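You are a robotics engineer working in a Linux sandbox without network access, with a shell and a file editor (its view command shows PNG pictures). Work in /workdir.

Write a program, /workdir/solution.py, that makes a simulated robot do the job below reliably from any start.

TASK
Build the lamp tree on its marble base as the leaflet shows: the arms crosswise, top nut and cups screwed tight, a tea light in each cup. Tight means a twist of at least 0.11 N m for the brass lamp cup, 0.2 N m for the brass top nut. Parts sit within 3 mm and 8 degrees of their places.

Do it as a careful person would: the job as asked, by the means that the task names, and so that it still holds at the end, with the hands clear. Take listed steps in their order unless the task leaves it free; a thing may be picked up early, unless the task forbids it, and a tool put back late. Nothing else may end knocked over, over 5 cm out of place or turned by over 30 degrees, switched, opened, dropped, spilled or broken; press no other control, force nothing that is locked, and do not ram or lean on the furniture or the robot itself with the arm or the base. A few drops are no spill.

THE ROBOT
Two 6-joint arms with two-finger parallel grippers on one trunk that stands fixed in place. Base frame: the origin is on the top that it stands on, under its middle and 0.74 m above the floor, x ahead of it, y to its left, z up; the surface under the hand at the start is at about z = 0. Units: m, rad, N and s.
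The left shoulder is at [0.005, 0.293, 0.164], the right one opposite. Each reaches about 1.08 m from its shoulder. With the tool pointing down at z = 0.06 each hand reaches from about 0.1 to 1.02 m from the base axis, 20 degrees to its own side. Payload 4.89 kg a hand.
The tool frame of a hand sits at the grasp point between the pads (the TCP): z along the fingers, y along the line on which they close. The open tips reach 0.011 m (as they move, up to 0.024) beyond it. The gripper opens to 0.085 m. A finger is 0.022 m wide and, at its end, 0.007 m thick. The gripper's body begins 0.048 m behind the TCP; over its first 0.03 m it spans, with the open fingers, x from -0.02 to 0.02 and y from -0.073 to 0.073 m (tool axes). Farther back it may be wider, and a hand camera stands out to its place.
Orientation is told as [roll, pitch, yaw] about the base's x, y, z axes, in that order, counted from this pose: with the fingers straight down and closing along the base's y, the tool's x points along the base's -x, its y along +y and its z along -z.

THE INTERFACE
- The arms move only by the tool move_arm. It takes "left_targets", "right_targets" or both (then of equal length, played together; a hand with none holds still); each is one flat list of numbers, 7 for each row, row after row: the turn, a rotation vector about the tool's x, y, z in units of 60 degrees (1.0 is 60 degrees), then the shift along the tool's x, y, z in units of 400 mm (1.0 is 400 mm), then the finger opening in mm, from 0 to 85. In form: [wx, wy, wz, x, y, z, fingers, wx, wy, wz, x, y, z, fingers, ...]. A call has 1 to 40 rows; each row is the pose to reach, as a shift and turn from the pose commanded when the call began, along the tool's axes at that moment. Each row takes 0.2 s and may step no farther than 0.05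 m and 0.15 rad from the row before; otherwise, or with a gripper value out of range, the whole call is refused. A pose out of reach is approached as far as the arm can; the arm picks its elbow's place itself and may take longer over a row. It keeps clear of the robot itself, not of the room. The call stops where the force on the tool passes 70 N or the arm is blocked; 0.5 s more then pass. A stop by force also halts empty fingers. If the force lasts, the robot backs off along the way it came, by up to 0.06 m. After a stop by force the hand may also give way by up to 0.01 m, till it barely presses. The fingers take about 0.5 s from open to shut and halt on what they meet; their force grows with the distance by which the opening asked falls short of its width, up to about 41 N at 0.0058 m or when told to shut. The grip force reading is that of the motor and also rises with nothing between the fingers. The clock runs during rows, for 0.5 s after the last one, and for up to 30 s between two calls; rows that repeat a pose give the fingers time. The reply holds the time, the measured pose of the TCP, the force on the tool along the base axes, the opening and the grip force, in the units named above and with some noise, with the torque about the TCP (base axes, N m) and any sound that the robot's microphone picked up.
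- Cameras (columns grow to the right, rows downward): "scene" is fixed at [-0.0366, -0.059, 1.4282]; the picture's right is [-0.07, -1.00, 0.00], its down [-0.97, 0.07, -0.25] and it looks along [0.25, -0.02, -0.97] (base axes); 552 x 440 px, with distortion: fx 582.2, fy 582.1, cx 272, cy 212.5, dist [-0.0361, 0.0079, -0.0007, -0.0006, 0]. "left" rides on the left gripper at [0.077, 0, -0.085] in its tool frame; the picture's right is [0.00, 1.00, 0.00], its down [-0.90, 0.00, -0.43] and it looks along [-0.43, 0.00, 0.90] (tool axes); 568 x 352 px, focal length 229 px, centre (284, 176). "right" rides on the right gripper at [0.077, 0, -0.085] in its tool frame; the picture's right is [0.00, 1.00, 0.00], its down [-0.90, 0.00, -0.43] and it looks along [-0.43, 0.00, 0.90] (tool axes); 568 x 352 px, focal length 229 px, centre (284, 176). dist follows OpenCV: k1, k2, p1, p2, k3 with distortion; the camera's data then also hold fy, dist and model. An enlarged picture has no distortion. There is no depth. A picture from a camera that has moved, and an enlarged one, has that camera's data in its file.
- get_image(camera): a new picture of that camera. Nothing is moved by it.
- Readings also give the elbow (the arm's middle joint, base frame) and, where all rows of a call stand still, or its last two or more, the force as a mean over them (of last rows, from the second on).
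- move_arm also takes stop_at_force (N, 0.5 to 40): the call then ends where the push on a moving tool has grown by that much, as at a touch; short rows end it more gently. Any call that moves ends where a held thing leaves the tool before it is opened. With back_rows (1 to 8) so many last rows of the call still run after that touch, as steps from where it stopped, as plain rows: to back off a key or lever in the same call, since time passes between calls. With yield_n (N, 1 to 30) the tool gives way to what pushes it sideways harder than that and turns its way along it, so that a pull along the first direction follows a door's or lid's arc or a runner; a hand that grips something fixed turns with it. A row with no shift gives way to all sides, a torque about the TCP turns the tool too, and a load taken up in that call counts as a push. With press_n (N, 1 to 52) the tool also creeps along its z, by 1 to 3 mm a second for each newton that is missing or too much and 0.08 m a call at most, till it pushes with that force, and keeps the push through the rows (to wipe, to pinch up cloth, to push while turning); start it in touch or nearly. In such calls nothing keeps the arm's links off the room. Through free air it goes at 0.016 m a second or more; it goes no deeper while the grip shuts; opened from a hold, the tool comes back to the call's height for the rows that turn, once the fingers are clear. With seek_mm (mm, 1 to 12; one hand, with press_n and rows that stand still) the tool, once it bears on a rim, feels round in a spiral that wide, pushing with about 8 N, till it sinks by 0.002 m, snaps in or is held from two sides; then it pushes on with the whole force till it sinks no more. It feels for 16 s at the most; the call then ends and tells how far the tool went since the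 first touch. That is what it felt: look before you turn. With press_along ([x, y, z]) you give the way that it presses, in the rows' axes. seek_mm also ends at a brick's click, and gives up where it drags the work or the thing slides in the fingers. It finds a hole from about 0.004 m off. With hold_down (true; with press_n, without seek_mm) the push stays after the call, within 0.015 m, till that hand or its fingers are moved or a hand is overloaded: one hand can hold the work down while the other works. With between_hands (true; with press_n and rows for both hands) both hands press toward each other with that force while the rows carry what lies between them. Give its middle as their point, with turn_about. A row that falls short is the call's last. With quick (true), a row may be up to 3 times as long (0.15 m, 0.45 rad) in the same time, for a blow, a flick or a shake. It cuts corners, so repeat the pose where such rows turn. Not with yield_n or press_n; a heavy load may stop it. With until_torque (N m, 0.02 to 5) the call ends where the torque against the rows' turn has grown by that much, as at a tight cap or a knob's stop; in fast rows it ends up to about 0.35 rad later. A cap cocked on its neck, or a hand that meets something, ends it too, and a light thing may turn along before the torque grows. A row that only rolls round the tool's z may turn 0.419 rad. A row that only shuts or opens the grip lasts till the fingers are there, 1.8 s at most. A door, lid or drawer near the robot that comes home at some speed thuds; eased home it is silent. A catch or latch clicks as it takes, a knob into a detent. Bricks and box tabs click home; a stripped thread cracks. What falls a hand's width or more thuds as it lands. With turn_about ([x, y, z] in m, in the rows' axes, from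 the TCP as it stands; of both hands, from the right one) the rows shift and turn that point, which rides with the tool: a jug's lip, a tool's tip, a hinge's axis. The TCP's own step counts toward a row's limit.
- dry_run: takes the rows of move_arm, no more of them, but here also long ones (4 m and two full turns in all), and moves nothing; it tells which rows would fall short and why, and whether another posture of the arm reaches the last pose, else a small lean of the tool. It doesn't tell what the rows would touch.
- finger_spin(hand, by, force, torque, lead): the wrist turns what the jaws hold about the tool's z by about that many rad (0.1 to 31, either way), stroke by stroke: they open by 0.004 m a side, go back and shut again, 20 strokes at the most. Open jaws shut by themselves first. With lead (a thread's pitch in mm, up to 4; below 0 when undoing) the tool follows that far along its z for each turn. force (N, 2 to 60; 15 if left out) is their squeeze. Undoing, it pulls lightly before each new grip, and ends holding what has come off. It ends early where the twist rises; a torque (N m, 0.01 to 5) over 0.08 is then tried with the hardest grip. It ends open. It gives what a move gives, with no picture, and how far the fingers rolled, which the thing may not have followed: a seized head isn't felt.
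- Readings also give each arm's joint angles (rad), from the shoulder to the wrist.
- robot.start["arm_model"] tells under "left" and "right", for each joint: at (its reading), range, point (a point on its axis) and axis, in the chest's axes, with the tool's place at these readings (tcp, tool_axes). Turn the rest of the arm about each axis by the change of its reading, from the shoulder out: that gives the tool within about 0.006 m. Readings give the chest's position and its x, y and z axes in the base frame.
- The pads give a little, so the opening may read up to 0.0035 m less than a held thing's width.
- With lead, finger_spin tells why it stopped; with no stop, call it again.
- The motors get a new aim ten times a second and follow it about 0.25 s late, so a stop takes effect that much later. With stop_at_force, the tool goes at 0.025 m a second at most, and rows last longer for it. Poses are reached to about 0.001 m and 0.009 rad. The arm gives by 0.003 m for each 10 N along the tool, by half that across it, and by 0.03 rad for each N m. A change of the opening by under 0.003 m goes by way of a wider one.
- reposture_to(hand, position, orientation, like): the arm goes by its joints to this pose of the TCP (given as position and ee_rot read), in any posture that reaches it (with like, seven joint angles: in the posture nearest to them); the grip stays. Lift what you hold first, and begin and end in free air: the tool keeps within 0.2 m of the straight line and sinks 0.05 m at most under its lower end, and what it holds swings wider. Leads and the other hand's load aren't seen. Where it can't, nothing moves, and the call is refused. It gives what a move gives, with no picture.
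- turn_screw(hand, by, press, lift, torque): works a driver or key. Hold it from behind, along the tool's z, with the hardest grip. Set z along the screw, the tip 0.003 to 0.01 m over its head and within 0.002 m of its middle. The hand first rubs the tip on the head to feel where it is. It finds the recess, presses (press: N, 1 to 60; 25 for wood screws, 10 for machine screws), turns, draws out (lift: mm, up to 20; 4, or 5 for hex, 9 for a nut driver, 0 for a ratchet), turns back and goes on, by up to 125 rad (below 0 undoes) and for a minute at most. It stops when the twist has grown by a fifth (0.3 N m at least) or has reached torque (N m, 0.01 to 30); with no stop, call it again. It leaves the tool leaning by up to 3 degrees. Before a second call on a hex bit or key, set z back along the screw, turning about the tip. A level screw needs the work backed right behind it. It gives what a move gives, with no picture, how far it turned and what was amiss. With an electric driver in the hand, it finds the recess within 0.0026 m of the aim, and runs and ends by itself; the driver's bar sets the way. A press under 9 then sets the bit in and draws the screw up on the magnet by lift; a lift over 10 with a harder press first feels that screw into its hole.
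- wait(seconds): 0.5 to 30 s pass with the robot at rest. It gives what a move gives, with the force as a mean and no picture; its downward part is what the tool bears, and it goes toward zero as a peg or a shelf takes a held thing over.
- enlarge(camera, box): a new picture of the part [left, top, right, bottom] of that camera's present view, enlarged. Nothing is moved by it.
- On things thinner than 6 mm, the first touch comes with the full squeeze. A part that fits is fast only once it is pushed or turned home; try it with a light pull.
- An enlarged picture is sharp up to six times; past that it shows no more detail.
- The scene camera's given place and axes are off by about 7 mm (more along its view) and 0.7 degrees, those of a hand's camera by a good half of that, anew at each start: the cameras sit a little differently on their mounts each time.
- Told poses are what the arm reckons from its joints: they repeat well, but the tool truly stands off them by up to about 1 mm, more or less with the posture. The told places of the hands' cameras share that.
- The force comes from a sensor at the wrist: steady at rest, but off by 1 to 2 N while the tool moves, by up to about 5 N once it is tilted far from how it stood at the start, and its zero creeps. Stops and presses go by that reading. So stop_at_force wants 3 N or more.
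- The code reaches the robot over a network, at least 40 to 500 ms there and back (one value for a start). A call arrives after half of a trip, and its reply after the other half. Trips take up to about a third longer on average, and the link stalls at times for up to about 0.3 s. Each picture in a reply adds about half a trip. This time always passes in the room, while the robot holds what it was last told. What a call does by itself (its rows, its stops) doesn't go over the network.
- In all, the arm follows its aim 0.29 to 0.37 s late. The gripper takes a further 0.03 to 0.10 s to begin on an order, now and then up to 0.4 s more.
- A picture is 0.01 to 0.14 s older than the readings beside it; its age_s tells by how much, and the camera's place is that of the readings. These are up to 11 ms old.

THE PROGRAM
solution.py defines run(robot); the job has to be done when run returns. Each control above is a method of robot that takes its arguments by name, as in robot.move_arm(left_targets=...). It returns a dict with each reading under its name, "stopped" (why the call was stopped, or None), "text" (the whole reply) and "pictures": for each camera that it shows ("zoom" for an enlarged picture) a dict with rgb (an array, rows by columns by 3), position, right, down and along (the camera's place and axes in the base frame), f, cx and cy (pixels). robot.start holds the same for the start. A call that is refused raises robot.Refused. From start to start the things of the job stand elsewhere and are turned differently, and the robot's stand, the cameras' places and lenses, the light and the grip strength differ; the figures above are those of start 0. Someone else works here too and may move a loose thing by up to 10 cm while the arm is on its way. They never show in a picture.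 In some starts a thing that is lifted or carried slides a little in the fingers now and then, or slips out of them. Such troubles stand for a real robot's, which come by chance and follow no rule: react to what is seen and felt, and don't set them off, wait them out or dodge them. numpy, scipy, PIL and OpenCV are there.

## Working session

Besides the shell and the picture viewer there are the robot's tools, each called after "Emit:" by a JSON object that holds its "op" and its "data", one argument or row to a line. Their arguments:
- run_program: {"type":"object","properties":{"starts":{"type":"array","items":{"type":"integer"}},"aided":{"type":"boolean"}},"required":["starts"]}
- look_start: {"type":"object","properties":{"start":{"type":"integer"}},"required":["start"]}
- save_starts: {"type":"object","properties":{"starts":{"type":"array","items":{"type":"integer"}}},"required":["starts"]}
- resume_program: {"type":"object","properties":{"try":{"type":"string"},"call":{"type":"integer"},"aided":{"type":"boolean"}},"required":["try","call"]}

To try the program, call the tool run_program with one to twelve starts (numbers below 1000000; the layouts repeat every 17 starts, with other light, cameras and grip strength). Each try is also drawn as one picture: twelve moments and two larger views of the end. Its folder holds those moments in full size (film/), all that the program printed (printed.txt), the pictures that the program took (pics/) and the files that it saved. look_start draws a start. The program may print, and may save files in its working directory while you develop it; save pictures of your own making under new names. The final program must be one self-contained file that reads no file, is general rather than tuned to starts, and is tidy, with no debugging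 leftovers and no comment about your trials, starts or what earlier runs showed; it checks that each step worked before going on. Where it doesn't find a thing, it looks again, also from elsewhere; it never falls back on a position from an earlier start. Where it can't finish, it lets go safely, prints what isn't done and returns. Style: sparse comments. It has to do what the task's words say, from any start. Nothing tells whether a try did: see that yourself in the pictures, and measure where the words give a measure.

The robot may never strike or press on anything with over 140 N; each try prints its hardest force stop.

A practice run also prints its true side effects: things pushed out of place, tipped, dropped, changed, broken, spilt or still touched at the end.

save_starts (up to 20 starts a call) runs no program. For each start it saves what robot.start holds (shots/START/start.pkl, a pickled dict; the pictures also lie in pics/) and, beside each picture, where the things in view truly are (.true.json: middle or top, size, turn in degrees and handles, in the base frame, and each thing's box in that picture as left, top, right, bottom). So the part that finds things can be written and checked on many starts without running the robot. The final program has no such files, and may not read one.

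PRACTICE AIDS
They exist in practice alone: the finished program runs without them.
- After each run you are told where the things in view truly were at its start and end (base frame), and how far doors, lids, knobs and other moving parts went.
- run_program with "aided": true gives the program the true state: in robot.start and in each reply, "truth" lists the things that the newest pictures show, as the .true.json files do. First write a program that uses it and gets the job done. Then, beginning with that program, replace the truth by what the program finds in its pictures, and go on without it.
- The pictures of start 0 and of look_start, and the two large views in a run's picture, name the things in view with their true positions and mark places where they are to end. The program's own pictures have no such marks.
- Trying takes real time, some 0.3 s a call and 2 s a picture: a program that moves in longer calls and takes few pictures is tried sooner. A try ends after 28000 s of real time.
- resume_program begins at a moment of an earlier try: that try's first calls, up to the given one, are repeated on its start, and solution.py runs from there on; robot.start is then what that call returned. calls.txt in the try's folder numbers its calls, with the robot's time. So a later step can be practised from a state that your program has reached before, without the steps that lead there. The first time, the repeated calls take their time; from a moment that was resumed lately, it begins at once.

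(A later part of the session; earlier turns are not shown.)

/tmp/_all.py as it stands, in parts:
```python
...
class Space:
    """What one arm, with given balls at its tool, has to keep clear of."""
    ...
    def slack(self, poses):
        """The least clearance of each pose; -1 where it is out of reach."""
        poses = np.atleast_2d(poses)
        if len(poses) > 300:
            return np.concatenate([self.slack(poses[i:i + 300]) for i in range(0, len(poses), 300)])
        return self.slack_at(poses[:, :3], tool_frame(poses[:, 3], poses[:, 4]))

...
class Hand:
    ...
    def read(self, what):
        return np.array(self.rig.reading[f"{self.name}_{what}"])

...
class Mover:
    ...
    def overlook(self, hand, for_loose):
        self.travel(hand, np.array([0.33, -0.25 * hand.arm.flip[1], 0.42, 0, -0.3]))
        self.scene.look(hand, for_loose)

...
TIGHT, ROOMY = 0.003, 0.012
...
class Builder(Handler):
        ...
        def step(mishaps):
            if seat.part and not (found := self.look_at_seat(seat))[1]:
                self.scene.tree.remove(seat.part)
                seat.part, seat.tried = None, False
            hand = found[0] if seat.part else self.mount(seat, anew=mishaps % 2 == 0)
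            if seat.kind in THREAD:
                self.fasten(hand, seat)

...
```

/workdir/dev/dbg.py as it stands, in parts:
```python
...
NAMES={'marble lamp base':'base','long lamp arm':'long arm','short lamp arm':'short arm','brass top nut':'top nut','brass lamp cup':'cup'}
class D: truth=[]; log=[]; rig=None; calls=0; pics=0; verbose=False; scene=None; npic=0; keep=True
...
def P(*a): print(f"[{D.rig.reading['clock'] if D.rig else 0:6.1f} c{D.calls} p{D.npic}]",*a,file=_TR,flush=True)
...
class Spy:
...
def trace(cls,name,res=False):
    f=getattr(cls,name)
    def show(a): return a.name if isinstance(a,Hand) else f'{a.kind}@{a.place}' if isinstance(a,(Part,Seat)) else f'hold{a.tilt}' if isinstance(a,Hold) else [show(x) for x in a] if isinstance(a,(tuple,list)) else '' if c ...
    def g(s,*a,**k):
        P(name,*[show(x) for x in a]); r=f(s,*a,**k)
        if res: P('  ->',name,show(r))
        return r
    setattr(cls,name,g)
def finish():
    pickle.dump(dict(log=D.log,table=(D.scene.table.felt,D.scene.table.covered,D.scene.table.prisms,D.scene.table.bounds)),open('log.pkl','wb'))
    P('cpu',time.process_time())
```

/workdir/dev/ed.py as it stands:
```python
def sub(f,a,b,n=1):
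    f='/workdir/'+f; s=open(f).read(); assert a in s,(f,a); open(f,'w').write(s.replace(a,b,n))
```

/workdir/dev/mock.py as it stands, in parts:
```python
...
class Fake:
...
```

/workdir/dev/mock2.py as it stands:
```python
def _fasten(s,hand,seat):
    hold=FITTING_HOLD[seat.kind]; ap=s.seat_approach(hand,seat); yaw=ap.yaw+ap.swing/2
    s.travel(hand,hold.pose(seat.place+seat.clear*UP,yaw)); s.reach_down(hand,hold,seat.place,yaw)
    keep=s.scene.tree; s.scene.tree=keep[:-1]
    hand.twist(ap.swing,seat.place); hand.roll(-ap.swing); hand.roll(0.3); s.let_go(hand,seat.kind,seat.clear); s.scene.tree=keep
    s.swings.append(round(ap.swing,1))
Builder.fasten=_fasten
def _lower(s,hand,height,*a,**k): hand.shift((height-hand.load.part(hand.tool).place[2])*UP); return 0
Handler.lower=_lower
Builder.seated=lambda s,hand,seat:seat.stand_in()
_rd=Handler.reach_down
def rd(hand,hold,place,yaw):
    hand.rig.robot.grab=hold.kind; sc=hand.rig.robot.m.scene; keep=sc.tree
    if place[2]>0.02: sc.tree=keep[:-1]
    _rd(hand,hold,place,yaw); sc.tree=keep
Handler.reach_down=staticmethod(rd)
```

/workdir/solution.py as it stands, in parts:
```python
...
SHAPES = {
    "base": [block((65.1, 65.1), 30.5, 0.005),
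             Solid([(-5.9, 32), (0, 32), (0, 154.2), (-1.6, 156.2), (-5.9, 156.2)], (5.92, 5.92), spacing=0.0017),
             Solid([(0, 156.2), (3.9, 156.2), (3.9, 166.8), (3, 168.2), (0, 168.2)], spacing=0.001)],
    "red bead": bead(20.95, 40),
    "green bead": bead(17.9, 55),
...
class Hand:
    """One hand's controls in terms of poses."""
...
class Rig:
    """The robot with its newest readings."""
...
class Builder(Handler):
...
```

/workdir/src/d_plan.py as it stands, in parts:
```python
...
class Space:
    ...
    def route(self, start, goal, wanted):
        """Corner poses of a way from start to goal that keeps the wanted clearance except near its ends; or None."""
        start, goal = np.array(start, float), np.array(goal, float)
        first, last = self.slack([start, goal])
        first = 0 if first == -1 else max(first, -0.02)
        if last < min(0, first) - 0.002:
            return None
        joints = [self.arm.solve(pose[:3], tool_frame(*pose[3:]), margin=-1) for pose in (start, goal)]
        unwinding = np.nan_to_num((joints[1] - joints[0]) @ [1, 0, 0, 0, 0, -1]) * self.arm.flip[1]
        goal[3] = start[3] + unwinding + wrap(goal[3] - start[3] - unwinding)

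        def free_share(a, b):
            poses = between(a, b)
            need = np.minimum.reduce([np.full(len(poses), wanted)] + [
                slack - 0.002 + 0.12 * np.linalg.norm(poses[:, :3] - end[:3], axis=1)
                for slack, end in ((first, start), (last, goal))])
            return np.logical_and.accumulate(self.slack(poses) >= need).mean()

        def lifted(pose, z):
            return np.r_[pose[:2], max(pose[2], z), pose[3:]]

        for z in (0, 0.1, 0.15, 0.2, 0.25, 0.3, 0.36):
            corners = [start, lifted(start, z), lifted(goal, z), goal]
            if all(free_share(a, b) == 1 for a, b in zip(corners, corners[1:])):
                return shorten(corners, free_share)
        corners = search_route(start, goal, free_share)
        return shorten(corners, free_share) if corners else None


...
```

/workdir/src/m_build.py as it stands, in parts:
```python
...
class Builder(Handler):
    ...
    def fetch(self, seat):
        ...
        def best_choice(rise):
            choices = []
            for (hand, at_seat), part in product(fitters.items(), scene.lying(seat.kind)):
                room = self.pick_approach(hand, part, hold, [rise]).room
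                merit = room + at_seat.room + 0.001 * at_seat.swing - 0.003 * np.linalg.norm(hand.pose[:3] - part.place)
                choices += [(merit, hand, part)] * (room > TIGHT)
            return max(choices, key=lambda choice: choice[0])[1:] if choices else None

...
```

```bash
cd /workdir && python - <<'EOF'
exec(open('/workdir/dev/ed.py').read())
sub('src/m_build.py',"                choices += [(merit, hand, part)] * (room > TIGHT)\n","                if room > TIGHT:\n                    choices.append((merit, hand, part))\n")
EOF
cat > dev/mockall.sh <<'EOF'
#!/bin/bash
# usage: mockall.sh [seed]
s=${1:+:$1}; cd /workdir; export OMP_NUM_THREADS=1 OPENBLAS_NUM_THREADS=1
(python dev/mock.py 0$s 1$s 2$s 3$s 4$s 5$s 6$s 7$s 8$s > /tmp/m1.txt 2>&1 &  python dev/mock.py 9$s 10$s 11$s 12$s 13$s 14$s 15$s 16$s > /tmp/m2.txt 2>&1; wait); cat /tmp/m1.txt /tmp/m2.txt
EOF
chmod +x dev/mockall.sh; dev/mockall.sh
```

```text
0 None [0.24 0.04] ok cpu21 calls383 t664 0.0005 cup tea l 4.7 3.9 4.7 2.1 2.1 [0]
1 None [ 0.3  -0.02] ok cpu30 calls380 t667 0.0005 cup tea l 4.7 4.7 3.9 2.1 2.1 [0]
2 None [0.32 0.1 ] ok cpu51 calls417 t727 0.0005 top n tea l tea l tea l 4.7 4.7 2.6 2.1 2.1 [0]
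3 None [ 0.37 -0.01] ok cpu30 calls391 t655 0.0005 cup tea l tea l 4.7 4.7 3.1 2.1 2.1 [0]
4 None [ 0.18 -0.04] ok cpu29 calls402 t693 0.0005 cup tea l tea l 4.7 1.6 4.7 2.1 2.1 [0]
5 None [0.28 0.03] ok cpu23 calls356 t617 0.0005 tea l 4.7 3.9 2.6 2.1 2.1 [0]
6 None [0.35 0.05] ok cpu26 calls360 t619 0.0005 tea l 4.7 4.7 3.9 2.1 2.1 [0]
7 None [ 0.26 -0.06] ok cpu39 calls425 t734 0.0005 cup cup cup tea l tea l 4.7 4.7 2.6 2.1 2.1 [0]
8 None [ 0.28 -0.02] ok cpu30 calls383 t640 0.0005 top n tea l tea l 4.7 4.7 2.1 2.1 2.1 [0]
9 None [ 0.22 -0.02] ok cpu30 calls369 t639 0.0005 cup tea l 4.7 2.6 3.9 2.1 2.1 [0]
10 None [0.24 0.01] ok cpu30 calls409 t705 0.0005 short cup tea l tea l 4.7 2.6 4.7 2.1 2.1 [0]
11 None [0.25 0.01] ok cpu36 calls410 t700 0.0005 top n cup cup tea l 4.7 3.1 3.9 2.1 2.1 [0]
12 None [ 0.29 -0.29] ok cpu46 calls493 t843 0.0005 cup cup tea l tea l cup cup tea l 4.7 2.6 4.7 2.1 2.1 [0]
13 None [0.27 0.03] ok cpu23 calls371 t647 0.0005 tea l tea l 4.7 4.7 3.9 2.1 2.1 [0]
14 None [ 0.32 -0.06] ok cpu25 calls382 t645 0.0005 cup cup tea l 4.7 3.9 3.1 2.1 2.1 [0]
15 None [0.26 0.09] ok cpu22 calls374 t654 0.0005 cup tea l 4.7 3.9 4.7 2.1 2.1 [0]
16 None [ 0.41 -0.03] ok cpu32 calls414 t718 0.0005 cup tea l tea l tea l 4.7 4.7 2.1 2.1 2.1 [0]
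```

```bash
cd /workdir && cat > dev/r2.py <<'EOF'
for n in ('calibrate','search'): trace(Mover,n)
for n in ('pick','inspect','free_spot','set_down','bring_nearer','lower'): trace(Handler,n,True)
for n in ('install','aim','put','fasten','seated','look_at_seat','best_quarter'): trace(Builder,n,True)
def loud(cls,name,static=False):
    f=getattr(cls,name)
    def g(s,hand,*a,**k):
        old=D.verbose; D.verbose=hand.name
        try: return f(hand,*a,**k) if static else f(s,hand,*a,**k)
        finally: D.verbose=old
    setattr(cls,name,g)
loud(Handler,'lower')
_tg=Builder.tighten
def tg(hand,seat,end,felt):
    n=len(felt); keep=list(felt)
    class L(list):
        def clear(s): P('   cleared',np.round(s,2).tolist()); list.clear(s)
    l=L(felt); r=_tg(hand,seat,end,l); felt[:]=l
    P('  tighten',seat.kind,r,'grip',hand.read('grasp_force'),'F',hand.read('ft_force'),np.round(l[n:],2).tolist()); return r
Builder.tighten=staticmethod(tg)
_tw=Hand.twist
def tw(s,angle,axis,lead=0.0,step=0.14,**o):
    a=s.rolled; r=_tw(s,angle,axis,lead,step,**o)
    if lead: P(f'  stroke {angle:.2f} went {s.rolled-a:.2f}','grip',s.read('grasp_force'),'F',s.read('ft_force'),'T',s.read('ft_torque')[2],bool(r))
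    return r
Hand.twist=tw
def dump_truth(tag):
    r=D.rig.robot.get_image(camera='scene')
    for t in r.get('truth',[]):
        if t['name'] in NAMES or t['name'] in SHAPES: P('   T',tag,t['name'],t['centre'],'tilt',t.get('tilt'),'yaw',t.get('yaw'))
class Abort(Exception): pass
_ps=Builder.persist; D.troubles=0
def ps(s,step,tries=7):
    def st(m):
        if m: dump_truth('after')
        try: return step(m)
        except Trouble as t:
            P('TROUBLE',t,[f.name for f in traceback.extract_tb(t.__traceback__)][1:],[(h.name,h.pose,h.width) for h in s.hands]); D.troubles+=1
            if D.troubles>9: raise Abort()
            raise
    return _ps(s,st,tries)
Builder.persist=ps
_mv=Rig.move
def mv(s,a):
    if s.reading['clock']>3600: raise Abort()
    return _mv(s,a)
Rig.move=mv
_run=run
def run(robot):
    try: _run(Spy(robot))
    except Exception: P(traceback.format_exc()); print(traceback.format_exc()[-300:])
    print('clock',D.rig.reading['clock'])
    finish()
EOF
cat > dev/mk.sh <<'EOF'
#!/bin/bash
cat /workdir/src/[a-z]_*.py "$@" > /workdir/solution.py
EOF
dev/mk.sh dev/dbg.py dev/r2.py && python -c "
import os; os.chdir('/tmp'); exec(open('/workdir/solution.py').read())"
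```

```text
(no output)
```

Emit:
{"op": "run_program", "data": {
  "starts": [0,1,2,3,4,5,7,12],
  "aided": true
}}

```text
start 0: the program ran to its end; ended at 33 s after 6 calls; force stops 0; side effects: none; picture: runs/021_start0/film.png
truly, at the start (base frame, m): marble lamp base middle [0.24, 0.041, 0.084], turned 9.0 degrees; red bead middle [0.455, -0.113, 0.02], turned -78.0 degrees; long lamp arm middle [0.466, 0.266, 0.012], turned -96.0 degrees; tea light middle [0.325, -0.443, 0.009], turned -79.0 degrees; tea light middle [0.291, -0.11, 0.009], turned -174.0 degrees; green bead middle [0.407, 0.076, 0.028], turned 136.0 degrees; short lamp arm middle [0.33, 0.224, 0.012], turned 8.0 degrees; tea light middle [0.531, -0.337, 0.009], turned 42.0 degrees; tea light middle [0.413, -0.194, 0.009], turned 24.0 degrees; brass lamp cup middle [0.408, -0.399, 0.012], turned 79.0 degrees; brass lamp cup middle [0.273, -0.2, 0.012], turned 55.0 degrees; brass lamp cup middle [0.297, -0.286, 0.012], turned 93.0 degrees; brass lamp cup middle [0.404, -0.026, 0.012], turned 145.0 degrees; brass top nut middle [0.493, 0.067, 0.023], turned -28.0 degrees; lamp tree leaflet middle [0.635, 0.0, 0.133], turned -90.0 degrees
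truly, at the end (base frame, m): marble lamp base middle [0.24, 0.041, 0.084], turned 9.0 degrees; red bead middle [0.455, -0.113, 0.02], turned -78.0 degrees; long lamp arm middle [0.466, 0.266, 0.012], turned -96.0 degrees; tea light middle [0.325, -0.443, 0.009], turned -79.0 degrees; tea light middle [0.291, -0.11, 0.009], turned -174.0 degrees; green bead middle [0.407, 0.076, 0.028], turned 136.0 degrees; short lamp arm middle [0.33, 0.224, 0.012], turned 8.0 degrees; tea light middle [0.531, -0.337, 0.009], turned 42.0 degrees; tea light middle [0.413, -0.194, 0.009], turned 24.0 degrees; brass lamp cup middle [0.408, -0.399, 0.012], turned 79.0 degrees; brass lamp cup middle [0.273, -0.2, 0.012], turned 55.0 degrees; brass lamp cup middle [0.297, -0.286, 0.012], turned 93.0 degrees; brass lamp cup middle [0.404, -0.026, 0.012], turned 145.0 degrees; brass top nut middle [0.493, 0.067, 0.023], turned -28.0 degrees; lamp tree leaflet middle [0.635, 0.0, 0.133], turned -90.0 degrees
the left arm has no clear way; trying again
the left arm has no clear way; trying again
Giving up: the left arm has no clear way. Not done: 1 x red bead, 1 x long arm, 1 x green bead, 1 x short arm, 1 x top nut, 4 x cup, 4 x tea light.
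the left arm has no clear way; trying again
the left arm has no clear way; trying again
The hands are not clear: the left arm has no clear way.
clock 3.8

start 1: the program ran to its end; ended at 34 s after 6 calls; force stops 0; side effects: none; picture: runs/021_start1/film.png
truly, at the start (base frame, m): marble lamp base middle [0.301, -0.02, 0.084], turned -96.0 degrees; red bead middle [0.139, 0.029, 0.02], turned -112.0 degrees; long lamp arm middle [0.453, 0.25, 0.012], turned -76.0 degrees; tea light middle [0.232, -0.402, 0.009], turned 67.0 degrees; tea light middle [0.445, -0.087, 0.009], turned -162.0 degrees; green bead middle [0.351, 0.141, 0.028], turned -21.0 degrees; short lamp arm middle [0.266, 0.233, 0.012], turned -110.0 degrees; tea light middle [0.457, -0.187, 0.009], turned 4.0 degrees; tea light middle [0.255, -0.308, 0.009], turned 85.0 degrees; brass lamp cup middle [0.337, -0.152, 0.012], turned -27.0 degrees; brass lamp cup middle [0.35, -0.228, 0.012], turned 75.0 degrees; brass lamp cup middle [0.099, -0.145, 0.012], turned -132.0 degrees; brass lamp cup middle [0.18, -0.188, 0.012], turned -25.0 degrees; brass top nut middle [0.228, 0.092, 0.023], turned 157.0 degrees; lamp tree leaflet middle [0.626, -0.002, 0.133], turned -89.0 degrees
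truly, at the end (base frame, m): marble lamp base middle [0.301, -0.02, 0.084], turned -96.0 degrees; red bead middle [0.139, 0.029, 0.02], turned -112.0 degrees; long lamp arm middle [0.453, 0.25, 0.012], turned -76.0 degrees; tea light middle [0.232, -0.402, 0.009], turned 67.0 degrees; tea light middle [0.445, -0.087, 0.009], turned -162.0 degrees; green bead middle [0.351, 0.141, 0.028], turned -21.0 degrees; short lamp arm middle [0.266, 0.233, 0.012], turned -110.0 degrees; tea light middle [0.457, -0.187, 0.009], turned 4.0 degrees; tea light middle [0.255, -0.308, 0.009], turned 85.0 degrees; brass lamp cup middle [0.337, -0.152, 0.012], turned -27.0 degrees; brass lamp cup middle [0.35, -0.228, 0.012], turned 75.0 degrees; brass lamp cup middle [0.099, -0.145, 0.012], turned -132.0 degrees; brass lamp cup middle [0.18, -0.188, 0.012], turned -25.0 degrees; brass top nut middle [0.228, 0.092, 0.023], turned 157.0 degrees; lamp tree leaflet middle [0.626, -0.002, 0.133], turned -89.0 degrees
the left arm has no clear way; trying again
the left arm has no clear way; trying again
Giving up: the left arm has no clear way. Not done: 1 x red bead, 1 x long arm, 1 x green bead, 1 x short arm, 1 x top nut, 4 x cup, 4 x tea light.
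the left arm has no clear way; trying again
the left arm has no clear way; trying again
The hands are not clear: the left arm has no clear way.
clock 3.8

start 2: the program ran to its end; ended at 30 s after 4 calls; force stops 0; side effects: none; picture: runs/021_start2/film.png
truly, at the start (base frame, m): marble lamp base middle [0.325, 0.099, 0.084], turned 84.0 degrees; red bead middle [0.226, 0.249, 0.02], turned -152.0 degrees; long lamp arm middle [0.484, 0.169, 0.012], turned 80.0 degrees; tea light middle [0.411, -0.132, 0.009], turned 49.0 degrees; tea light middle [0.206, -0.375, 0.009], turned -154.0 degrees; green bead middle [0.161, 0.115, 0.028], turned 15.0 degrees; short lamp arm middle [0.406, 0.379, 0.012], turned 6.0 degrees; tea light middle [0.463, -0.353, 0.009], turned 35.0 degrees; tea light middle [0.355, -0.012, 0.009], turned -17.0 degrees; brass lamp cup middle [0.251, -0.287, 0.012], turned -111.0 degrees; brass lamp cup middle [0.263, -0.033, 0.012], turned 146.0 degrees; brass lamp cup middle [0.314, -0.146, 0.012], turned 90.0 degrees; brass lamp cup middle [0.42, -0.215, 0.012], turned -95.0 degrees; brass top nut middle [0.306, 0.223, 0.023], turned 140.0 degrees; lamp tree leaflet middle [0.634, 0.001, 0.133], turned -90.0 degrees; painted pine box middle [0.423, 0.5, 0.013], turned -88.0 degrees
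truly, at the end (base frame, m): marble lamp base middle [0.325, 0.099, 0.084], turned 84.0 degrees; red bead middle [0.226, 0.249, 0.02], turned -152.0 degrees; long lamp arm middle [0.484, 0.169, 0.012], turned 80.0 degrees; tea light middle [0.411, -0.132, 0.009], turned 49.0 degrees; tea light middle [0.206, -0.375, 0.009], turned -154.0 degrees; green bead middle [0.161, 0.115, 0.028], turned 15.0 degrees; short lamp arm middle [0.406, 0.379, 0.012], turned 6.0 degrees; tea light middle [0.463, -0.353, 0.009], turned 35.0 degrees; tea light middle [0.355, -0.012, 0.009], turned -17.0 degrees; brass lamp cup middle [0.251, -0.287, 0.012], turned -111.0 degrees; brass lamp cup middle [0.263, -0.033, 0.012], turned 146.0 degrees; brass lamp cup middle [0.314, -0.146, 0.012], turned 90.0 degrees; brass lamp cup middle [0.42, -0.215, 0.012], turned -95.0 degrees; brass top nut middle [0.306, 0.223, 0.023], turned 140.0 degrees; lamp tree leaflet middle [0.634, 0.001, 0.133], turned -90.0 degrees; painted pine box middle [0.423, 0.5, 0.013], turned -88.0 degrees
the left arm has no clear way; trying again
the left arm has no clear way; trying again
Giving up: the left arm has no clear way. Not done: 1 x red bead, 1 x long arm, 1 x green bead, 1 x short arm, 1 x top nut, 4 x cup, 4 x tea light.
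the left arm has no clear way; trying again
the left arm has no clear way; trying again
The hands are not clear: the left arm has no clear way.
clock 0.0

start 3: the program ran to its end; ended at 120 s after 49 calls; force stops 0; side effects: none; picture: runs/021_start3/film.png
truly, at the start (base frame, m): marble lamp base middle [0.37, -0.012, 0.084], turned -85.0 degrees; red bead middle [0.244, 0.389, 0.02], turned 87.0 degrees; long lamp arm middle [0.449, 0.276, 0.012], turned -83.0 degrees; tea light middle [0.21, -0.029, 0.009], turned -54.0 degrees; tea light middle [0.449, -0.219, 0.009], turned -62.0 degrees; green bead middle [0.139, 0.147, 0.028], turned 142.0 degrees; short lamp arm middle [0.323, 0.312, 0.012], turned -109.0 degrees; tea light middle [0.434, -0.128, 0.009], turned -2.0 degrees; tea light middle [0.087, -0.266, 0.009], turned -129.0 degrees; brass lamp cup middle [0.241, -0.169, 0.012], turned -104.0 degrees; brass lamp cup middle [0.337, -0.14, 0.012], turned 40.0 degrees; brass lamp cup middle [0.302, -0.337, 0.012], turned 154.0 degrees; brass lamp cup middle [0.487, 0.004, 0.012], turned 17.0 degrees; brass top nut middle [0.312, 0.107, 0.023], turned 44.0 degrees; lamp tree leaflet middle [0.635, 0.0, 0.133], turned -90.0 degrees; painted pine box middle [0.423, 0.5, 0.013], turned -88.0 degrees
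truly, at the end (base frame, m): marble lamp base middle [0.37, -0.012, 0.084], turned -85.0 degrees; red bead middle [0.244, 0.389, 0.02], turned 87.0 degrees; long lamp arm middle [0.449, 0.276, 0.012], turned -83.0 degrees; tea light middle [0.21, -0.029, 0.009], turned -54.0 degrees; tea light middle [0.449, -0.219, 0.009], turned -62.0 degrees; green bead middle [0.139, 0.147, 0.028], turned 142.0 degrees; short lamp arm middle [0.323, 0.312, 0.012], turned -109.0 degrees; tea light middle [0.434, -0.128, 0.009], turned -2.0 degrees; tea light middle [0.087, -0.266, 0.009], turned -129.0 degrees; brass lamp cup middle [0.241, -0.169, 0.012], turned -104.0 degrees; brass lamp cup middle [0.337, -0.14, 0.012], turned 40.0 degrees; brass lamp cup middle [0.302, -0.337, 0.012], turned 154.0 degrees; brass lamp cup middle [0.487, 0.004, 0.012], turned 17.0 degrees; brass top nut middle [0.312, 0.107, 0.023], turned 44.0 degrees
the left arm has no clear way; trying again
the left arm has no clear way; trying again
Giving up: the left arm has no clear way. Not done: 1 x red bead, 1 x long arm, 1 x green bead, 1 x short arm, 1 x top nut, 4 x cup, 4 x tea light.
the left arm has no clear way; trying again
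the left arm has no clear way; trying again
The hands are not clear: the left arm has no clear way.
clock 76.7

start 4: the program ran to its end; ended at 35 s after 6 calls; force stops 0; side effects: none; picture: runs/021_start4/film.png
truly, at the start (base frame, m): marble lamp base middle [0.183, -0.039, 0.084], turned 167.0 degrees; red bead middle [0.392, 0.095, 0.02], turned 93.0 degrees; long lamp arm middle [0.479, 0.16, 0.012], turned -87.0 degrees; tea light middle [0.316, -0.261, 0.009], turned -171.0 degrees; tea light middle [0.137, -0.247, 0.009], turned -142.0 degrees; green bead middle [0.244, 0.153, 0.028], turned -100.0 degrees; short lamp arm middle [0.363, 0.243, 0.012], turned -98.0 degrees; tea light middle [0.303, -0.096, 0.009], turned 42.0 degrees; tea light middle [0.415, -0.28, 0.009], turned 95.0 degrees; brass lamp cup middle [0.4, -0.06, 0.012], turned 95.0 degrees; brass lamp cup middle [0.598, -0.292, 0.012], turned 68.0 degrees; brass lamp cup middle [0.321, 0.025, 0.012], turned 86.0 degrees; brass lamp cup middle [0.348, -0.366, 0.012], turned 141.0 degrees; brass top nut middle [0.121, 0.16, 0.023], turned 27.0 degrees; lamp tree leaflet middle [0.635, 0.0, 0.133], turned -90.0 degrees
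truly, at the end (base frame, m): marble lamp base middle [0.183, -0.039, 0.084], turned 167.0 degrees; red bead middle [0.392, 0.095, 0.02], turned 93.0 degrees; long lamp arm middle [0.479, 0.16, 0.012], turned -87.0 degrees; tea light middle [0.316, -0.261, 0.009], turned -171.0 degrees; tea light middle [0.137, -0.247, 0.009], turned -142.0 degrees; green bead middle [0.244, 0.153, 0.028], turned -100.0 degrees; short lamp arm middle [0.363, 0.243, 0.012], turned -98.0 degrees; tea light middle [0.303, -0.096, 0.009], turned 42.0 degrees; tea light middle [0.415, -0.28, 0.009], turned 95.0 degrees; brass lamp cup middle [0.4, -0.06, 0.012], turned 95.0 degrees; brass lamp cup middle [0.598, -0.292, 0.012], turned 68.0 degrees; brass lamp cup middle [0.321, 0.025, 0.012], turned 86.0 degrees; brass lamp cup middle [0.348, -0.366, 0.012], turned 141.0 degrees; brass top nut middle [0.121, 0.16, 0.023], turned 27.0 degrees; lamp tree leaflet middle [0.635, 0.0, 0.133], turned -90.0 degrees
the left arm has no clear way; trying again
the left arm has no clear way; trying again
Giving up: the left arm has no clear way. Not done: 1 x red bead, 1 x long arm, 1 x green bead, 1 x short arm, 1 x top nut, 4 x cup, 4 x tea light.
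the left arm has no clear way; trying again
the left arm has no clear way; trying again
The hands are not clear: the left arm has no clear way.
clock 4.2

start 5: the program ran to its end; ended at 29 s after 4 calls; force stops 0; side effects: none; picture: runs/021_start5/film.png
truly, at the start (base frame, m): marble lamp base middle [0.278, 0.026, 0.084], turned 91.0 degrees; red bead middle [0.146, 0.096, 0.02], turned 6.0 degrees; long lamp arm middle [0.447, 0.188, 0.012], turned 98.0 degrees; tea light middle [0.082, -0.095, 0.009], turned -25.0 degrees; tea light middle [0.18, -0.236, 0.009], turned -104.0 degrees; green bead middle [0.397, -0.072, 0.028], turned 120.0 degrees; short lamp arm middle [0.36, 0.243, 0.012], turned 87.0 degrees; tea light middle [0.449, -0.288, 0.009], turned 37.0 degrees; tea light middle [0.228, -0.125, 0.009], turned 81.0 degrees; brass lamp cup middle [0.368, -0.286, 0.012], turned 166.0 degrees; brass lamp cup middle [0.595, -0.338, 0.012], turned -69.0 degrees; brass lamp cup middle [0.351, -0.149, 0.012], turned 129.0 degrees; brass lamp cup middle [0.254, -0.209, 0.012], turned -81.0 degrees; brass top nut middle [0.294, 0.297, 0.023], turned -116.0 degrees; lamp tree leaflet middle [0.632, -0.001, 0.133], turned -89.0 degrees
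truly, at the end (base frame, m): marble lamp base middle [0.278, 0.026, 0.084], turned 91.0 degrees; red bead middle [0.146, 0.096, 0.02], turned 6.0 degrees; long lamp arm middle [0.447, 0.188, 0.012], turned 98.0 degrees; tea light middle [0.082, -0.095, 0.009], turned -25.0 degrees; tea light middle [0.18, -0.236, 0.009], turned -104.0 degrees; green bead middle [0.397, -0.072, 0.028], turned 120.0 degrees; short lamp arm middle [0.36, 0.243, 0.012], turned 87.0 degrees; tea light middle [0.449, -0.288, 0.009], turned 37.0 degrees; tea light middle [0.228, -0.125, 0.009], turned 81.0 degrees; brass lamp cup middle [0.368, -0.286, 0.012], turned 166.0 degrees; brass lamp cup middle [0.595, -0.338, 0.012], turned -69.0 degrees; brass lamp cup middle [0.351, -0.149, 0.012], turned 129.0 degrees; brass lamp cup middle [0.254, -0.209, 0.012], turned -81.0 degrees; brass top nut middle [0.294, 0.297, 0.023], turned -116.0 degrees; lamp tree leaflet middle [0.632, -0.001, 0.133], turned -89.0 degrees
the right arm has no clear way; trying again
the right arm has no clear way; trying again
Giving up: the right arm has no clear way. Not done: 1 x red bead, 1 x long arm, 1 x green bead, 1 x short arm, 1 x top nut, 4 x cup, 4 x tea light.
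the left arm has no clear way; trying again
the left arm has no clear way; trying again
The hands are not clear: the left arm has no clear way.
clock 0.0

start 7: the program ran to its end; ended at 116 s after 54 calls; force stops 0; side effects: none; picture: runs/021_start7/film.png
truly, at the start (base frame, m): marble lamp base middle [0.256, -0.063, 0.084], turned 79.0 degrees; red bead middle [0.184, 0.127, 0.02], turned 4.0 degrees; long lamp arm middle [0.289, 0.311, 0.012], turned 10.0 degrees; tea light middle [0.271, -0.205, 0.009], turned -126.0 degrees; green bead middle [0.282, 0.132, 0.028], turned -100.0 degrees; short lamp arm middle [0.357, 0.143, 0.012], turned 93.0 degrees; tea light middle [0.396, -0.13, 0.009], turned -53.0 degrees; tea light middle [0.332, -0.282, 0.009], turned 81.0 degrees; brass lamp cup middle [0.479, -0.052, 0.012], turned -150.0 degrees; brass lamp cup middle [0.226, -0.307, 0.012], turned 44.0 degrees; brass lamp cup middle [0.373, -0.044, 0.012], turned -2.0 degrees; brass lamp cup middle [0.366, -0.47, 0.012], turned -24.0 degrees; brass top nut middle [0.487, 0.22, 0.023], turned 63.0 degrees; lamp tree leaflet middle [0.635, -0.05, 0.133], turned -90.0 degrees
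truly, at the end (base frame, m): marble lamp base middle [0.256, -0.063, 0.084], turned 79.0 degrees; red bead middle [0.184, 0.127, 0.02], turned 4.0 degrees; long lamp arm middle [0.289, 0.311, 0.012], turned 10.0 degrees; tea light middle [0.106, -0.279, 0.009], turned 143.0 degrees; tea light middle [0.271, -0.205, 0.009], turned -126.0 degrees; green bead middle [0.282, 0.132, 0.028], turned -100.0 degrees; short lamp arm middle [0.357, 0.143, 0.012], turned 93.0 degrees; tea light middle [0.396, -0.13, 0.009], turned -53.0 degrees; tea light middle [0.332, -0.282, 0.009], turned 81.0 degrees; brass lamp cup middle [0.479, -0.052, 0.012], turned -150.0 degrees; brass lamp cup middle [0.226, -0.307, 0.012], turned 44.0 degrees; brass lamp cup middle [0.373, -0.044, 0.012], turned -2.0 degrees; brass lamp cup middle [0.366, -0.47, 0.012], turned -24.0 degrees; brass top nut middle [0.487, 0.22, 0.023], turned 63.0 degrees
the right arm has no clear way; trying again
the right arm has no clear way; trying again
Giving up: the right arm has no clear way. Not done: 1 x red bead, 1 x long arm, 1 x green bead, 1 x short arm, 1 x top nut, 4 x cup, 4 x tea light.
the right arm has no clear way; trying again
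the right arm has no clear way; trying again
The hands are not clear: the right arm has no clear way.
clock 70.4

start 12: the program ran to its end; ended at 35 s after 6 calls; force stops 0; side effects: none; picture: runs/021_start12/film.png
truly, at the start (base frame, m): marble lamp base middle [0.295, -0.286, 0.084], turned -94.0 degrees; red bead middle [0.176, -0.338, 0.02], turned -116.0 degrees; long lamp arm middle [0.534, -0.032, 0.012], turned 4.0 degrees; tea light middle [0.313, -0.424, 0.009], turned -112.0 degrees; tea light middle [0.321, -0.682, 0.009], turned -107.0 degrees; green bead middle [0.463, -0.219, 0.028], turned -161.0 degrees; short lamp arm middle [0.334, -0.114, 0.012], turned 70.0 degrees; tea light middle [0.474, -0.361, 0.009], turned -90.0 degrees; tea light middle [0.338, -0.605, 0.009], turned -11.0 degrees; brass lamp cup middle [0.152, -0.636, 0.012], turned -99.0 degrees; brass lamp cup middle [0.175, -0.717, 0.012], turned -23.0 degrees; brass lamp cup middle [0.24, -0.496, 0.012], turned -48.0 degrees; brass lamp cup middle [0.362, -0.535, 0.012], turned -65.0 degrees; brass top nut middle [0.254, -0.095, 0.023], turned 28.0 degrees; lamp tree leaflet middle [0.635, -0.3, 0.133], turned -90.0 degrees; painted pine box middle [0.423, 0.2, 0.013], turned -88.0 degrees
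truly, at the end (base frame, m): marble lamp base middle [0.295, -0.286, 0.084], turned -94.0 degrees; red bead middle [0.176, -0.338, 0.02], turned -116.0 degrees; long lamp arm middle [0.534, -0.032, 0.012], turned 4.0 degrees; tea light middle [0.313, -0.424, 0.009], turned -112.0 degrees; tea light middle [0.321, -0.682, 0.009], turned -107.0 degrees; green bead middle [0.463, -0.219, 0.028], turned -161.0 degrees; short lamp arm middle [0.334, -0.114, 0.012], turned 70.0 degrees; tea light middle [0.474, -0.361, 0.009], turned -90.0 degrees; tea light middle [0.338, -0.605, 0.009], turned -11.0 degrees; brass lamp cup middle [0.152, -0.636, 0.012], turned -99.0 degrees; brass lamp cup middle [0.175, -0.717, 0.012], turned -23.0 degrees; brass lamp cup middle [0.24, -0.496, 0.012], turned -48.0 degrees; brass lamp cup middle [0.362, -0.535, 0.012], turned -65.0 degrees; brass top nut middle [0.254, -0.095, 0.023], turned 28.0 degrees
the right arm has no clear way; trying again
the right arm has no clear way; trying again
Giving up: the right arm has no clear way. Not done: 1 x red bead, 1 x long arm, 1 x green bead, 1 x short arm, 1 x top nut, 4 x cup, 4 x tea light.
the right arm has no clear way; trying again
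the right arm has no clear way; trying again
The hands are not clear: the right arm has no clear way.
clock 21.8
```

```bash
cd /workdir && grep -h -m1 TROUBLE runs/021_start{0,2,3,7,12}/trace.txt | cut -c1-420; cat > /tmp/q.py <<'EOF'
__name__='x'
exec(open('/workdir/dev/mock.py').read())
f=Fake(2); m=Builder(f); f.m=m
_r=Space.route
def r(s,a,b,wanted=0.018):
    o=_r(s,a,b,wanted); print(s.arm.name,wanted,a,b,s.slack([a,b]),s.least_pan,o); return o
Space.route=r
try: m.overlook(m.hands[1],False)
except Trouble as t: print(t)
try: m.overlook(m.hands[0],False)
except Trouble as t: print(t)
print(m.rests)
EOF
python /tmp/q.py
```

```text
[   3.8 c2 p0] TROUBLE the left arm has no clear way ['<lambda>', 'survey', 'overlook', 'travel', '_move', '_way'] [('left', array([0.5586, 0.0578, 0.3311, 0.002 , 0.    ]), 0.0851), ('right', array([ 0.3306, -0.2997,  0.5496,  0.002 , -0.005 ]), 0.0851)]
[   0.0 c0 p0] TROUBLE the left arm has no clear way ['<lambda>', 'survey', 'overlook', 'travel', 'rest', '_move', '_way'] [('left', array([ 0.5842,  0.291 ,  0.305 , -0.    ,  0.    ]), 0.0851), ('right', array([ 0.5113, -0.2308,  0.3076, -0.    ,  0.002 ]), 0.0851)]
[  76.7 c45 p19] TROUBLE the left arm has no clear way ['<lambda>', 'survey', 'overlook', 'travel', '_move', '_way'] [('left', array([ 0.3279,  0.4802,  0.5494,  0.004 , -0.002 ]), 0.0853), ('right', array([ 0.3294, -0.3196,  0.55  , -0.005 ,  0.004 ]), 0.0853)]
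[  70.4 c50 p24] TROUBLE the right arm has no clear way ['<lambda>', 'survey', 'overlook', 'travel', '_move', '_way'] [('left', array([ 0.3291,  0.4797,  0.5498, -0.    ,  0.    ]), 0.0853), ('right', array([ 0.3295, -0.4396,  0.5499,  0.004 , -0.002 ]), 0.0853)]
[   0.0 c0 p0] TROUBLE the right arm has no clear way ['<lambda>', 'survey', 'overlook', 'travel', 'rest', '_move', '_way'] [('left', array([ 0.4728, -0.0388,  0.2771,  0.005 , -0.    ]), 0.0851), ('right', array([ 0.1497, -0.6648,  0.3522, -0.    ,  0.    ]), 0.0851)]
left 0.018 [ 0.5842  0.291   0.305  -0.      0.    ] [0.33 0.3  0.55 0.   0.  ] [-0.0922  0.0315] -4.0 None
left 0.008 [ 0.5842  0.291   0.305  -0.      0.    ] [0.33 0.3  0.55 0.   0.  ] [-0.0922  0.0315] -4.0 None
left 0.006 [ 0.5842  0.291   0.305  -0.      0.    ] [0.33 0.3  0.55 0.   0.  ] [-0.0922  0.0315] -4.0 None
the left arm has no clear way
right 0.018 [ 0.5113 -0.2308  0.3076 -0.      0.002 ] [ 0.33 -0.3   0.55  0.    0.  ] [-0.0188  0.0315] -4.0 [array([ 0.33, -0.3 ,  0.55,  0.  ,  0.  ])]
left 0.018 [ 0.5842  0.291   0.305  -0.      0.    ] [ 0.33  0.25  0.42  0.   -0.3 ] [-0.0922  0.0501] -4.0 None
left 0.008 [ 0.5842  0.291   0.305  -0.      0.    ] [ 0.33  0.25  0.42  0.   -0.3 ] [-0.0922  0.0501] -4.0 None
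left 0.006 [ 0.5842  0.291   0.305  -0.      0.    ] [0.33 0.3  0.55 0.   0.  ] [-0.0922  0.0315] -4.0 None
the left arm has no clear way
{<x.Hand object at 0x7f886c798c20>: array([0.33, 0.3 , 0.55, 0.  , 0.  ]), <x.Hand object at 0x7f8885868e10>: array([ 0.33, -0.3 ,  0.55,  0.  ,  0.  ])}
```

```bash
cd /workdir && python - <<'EOF'
exec(open('/workdir/dev/ed.py').read())
sub('src/d_plan.py','first = 0 if first == -1 else max(first, -0.02)','first = 0 if first == -1 else first')
EOF
python /tmp/q.py | cut -c1-170; dev/mk.sh dev/dbg.py dev/r2.py
```

```text
left 0.018 [ 0.5842  0.291   0.305  -0.      0.    ] [0.33 0.3  0.55 0.   0.  ] [-0.0922  0.0315] -4.0 [array([0.33, 0.3 , 0.55, 0.  , 0.  ])]
right 0.018 [ 0.5113 -0.2308  0.3076 -0.      0.002 ] [ 0.33 -0.25  0.42  0.   -0.3 ] [-0.0188  0.0501] -4.0 [array([ 0.33, -0.25,  0.42,  0.  , -0.3 ])]
right 0.018 [ 0.33 -0.25  0.42  0.   -0.3 ] [ 0.33 -0.3   0.55  0.    0.  ] [0.0501 0.0315] -4.0 [array([ 0.33, -0.3 ,  0.55,  0.  ,  0.  ])]
left 0.018 [ 0.33  0.3   0.55 -0.    0.  ] [ 0.33  0.25  0.42  0.   -0.3 ] [0.0315 0.0501] -4.0 [array([ 0.33,  0.25,  0.42,  0.  , -0.3 ])]
{<x.Hand object at 0x7fc919850c20>: array([0.33, 0.3 , 0.55, 0.  , 0.  ]), <x.Hand object at 0x7fc932968e10>: array([ 0.33, -0.3 ,  0.55,  0.  ,  0.  ])}
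```

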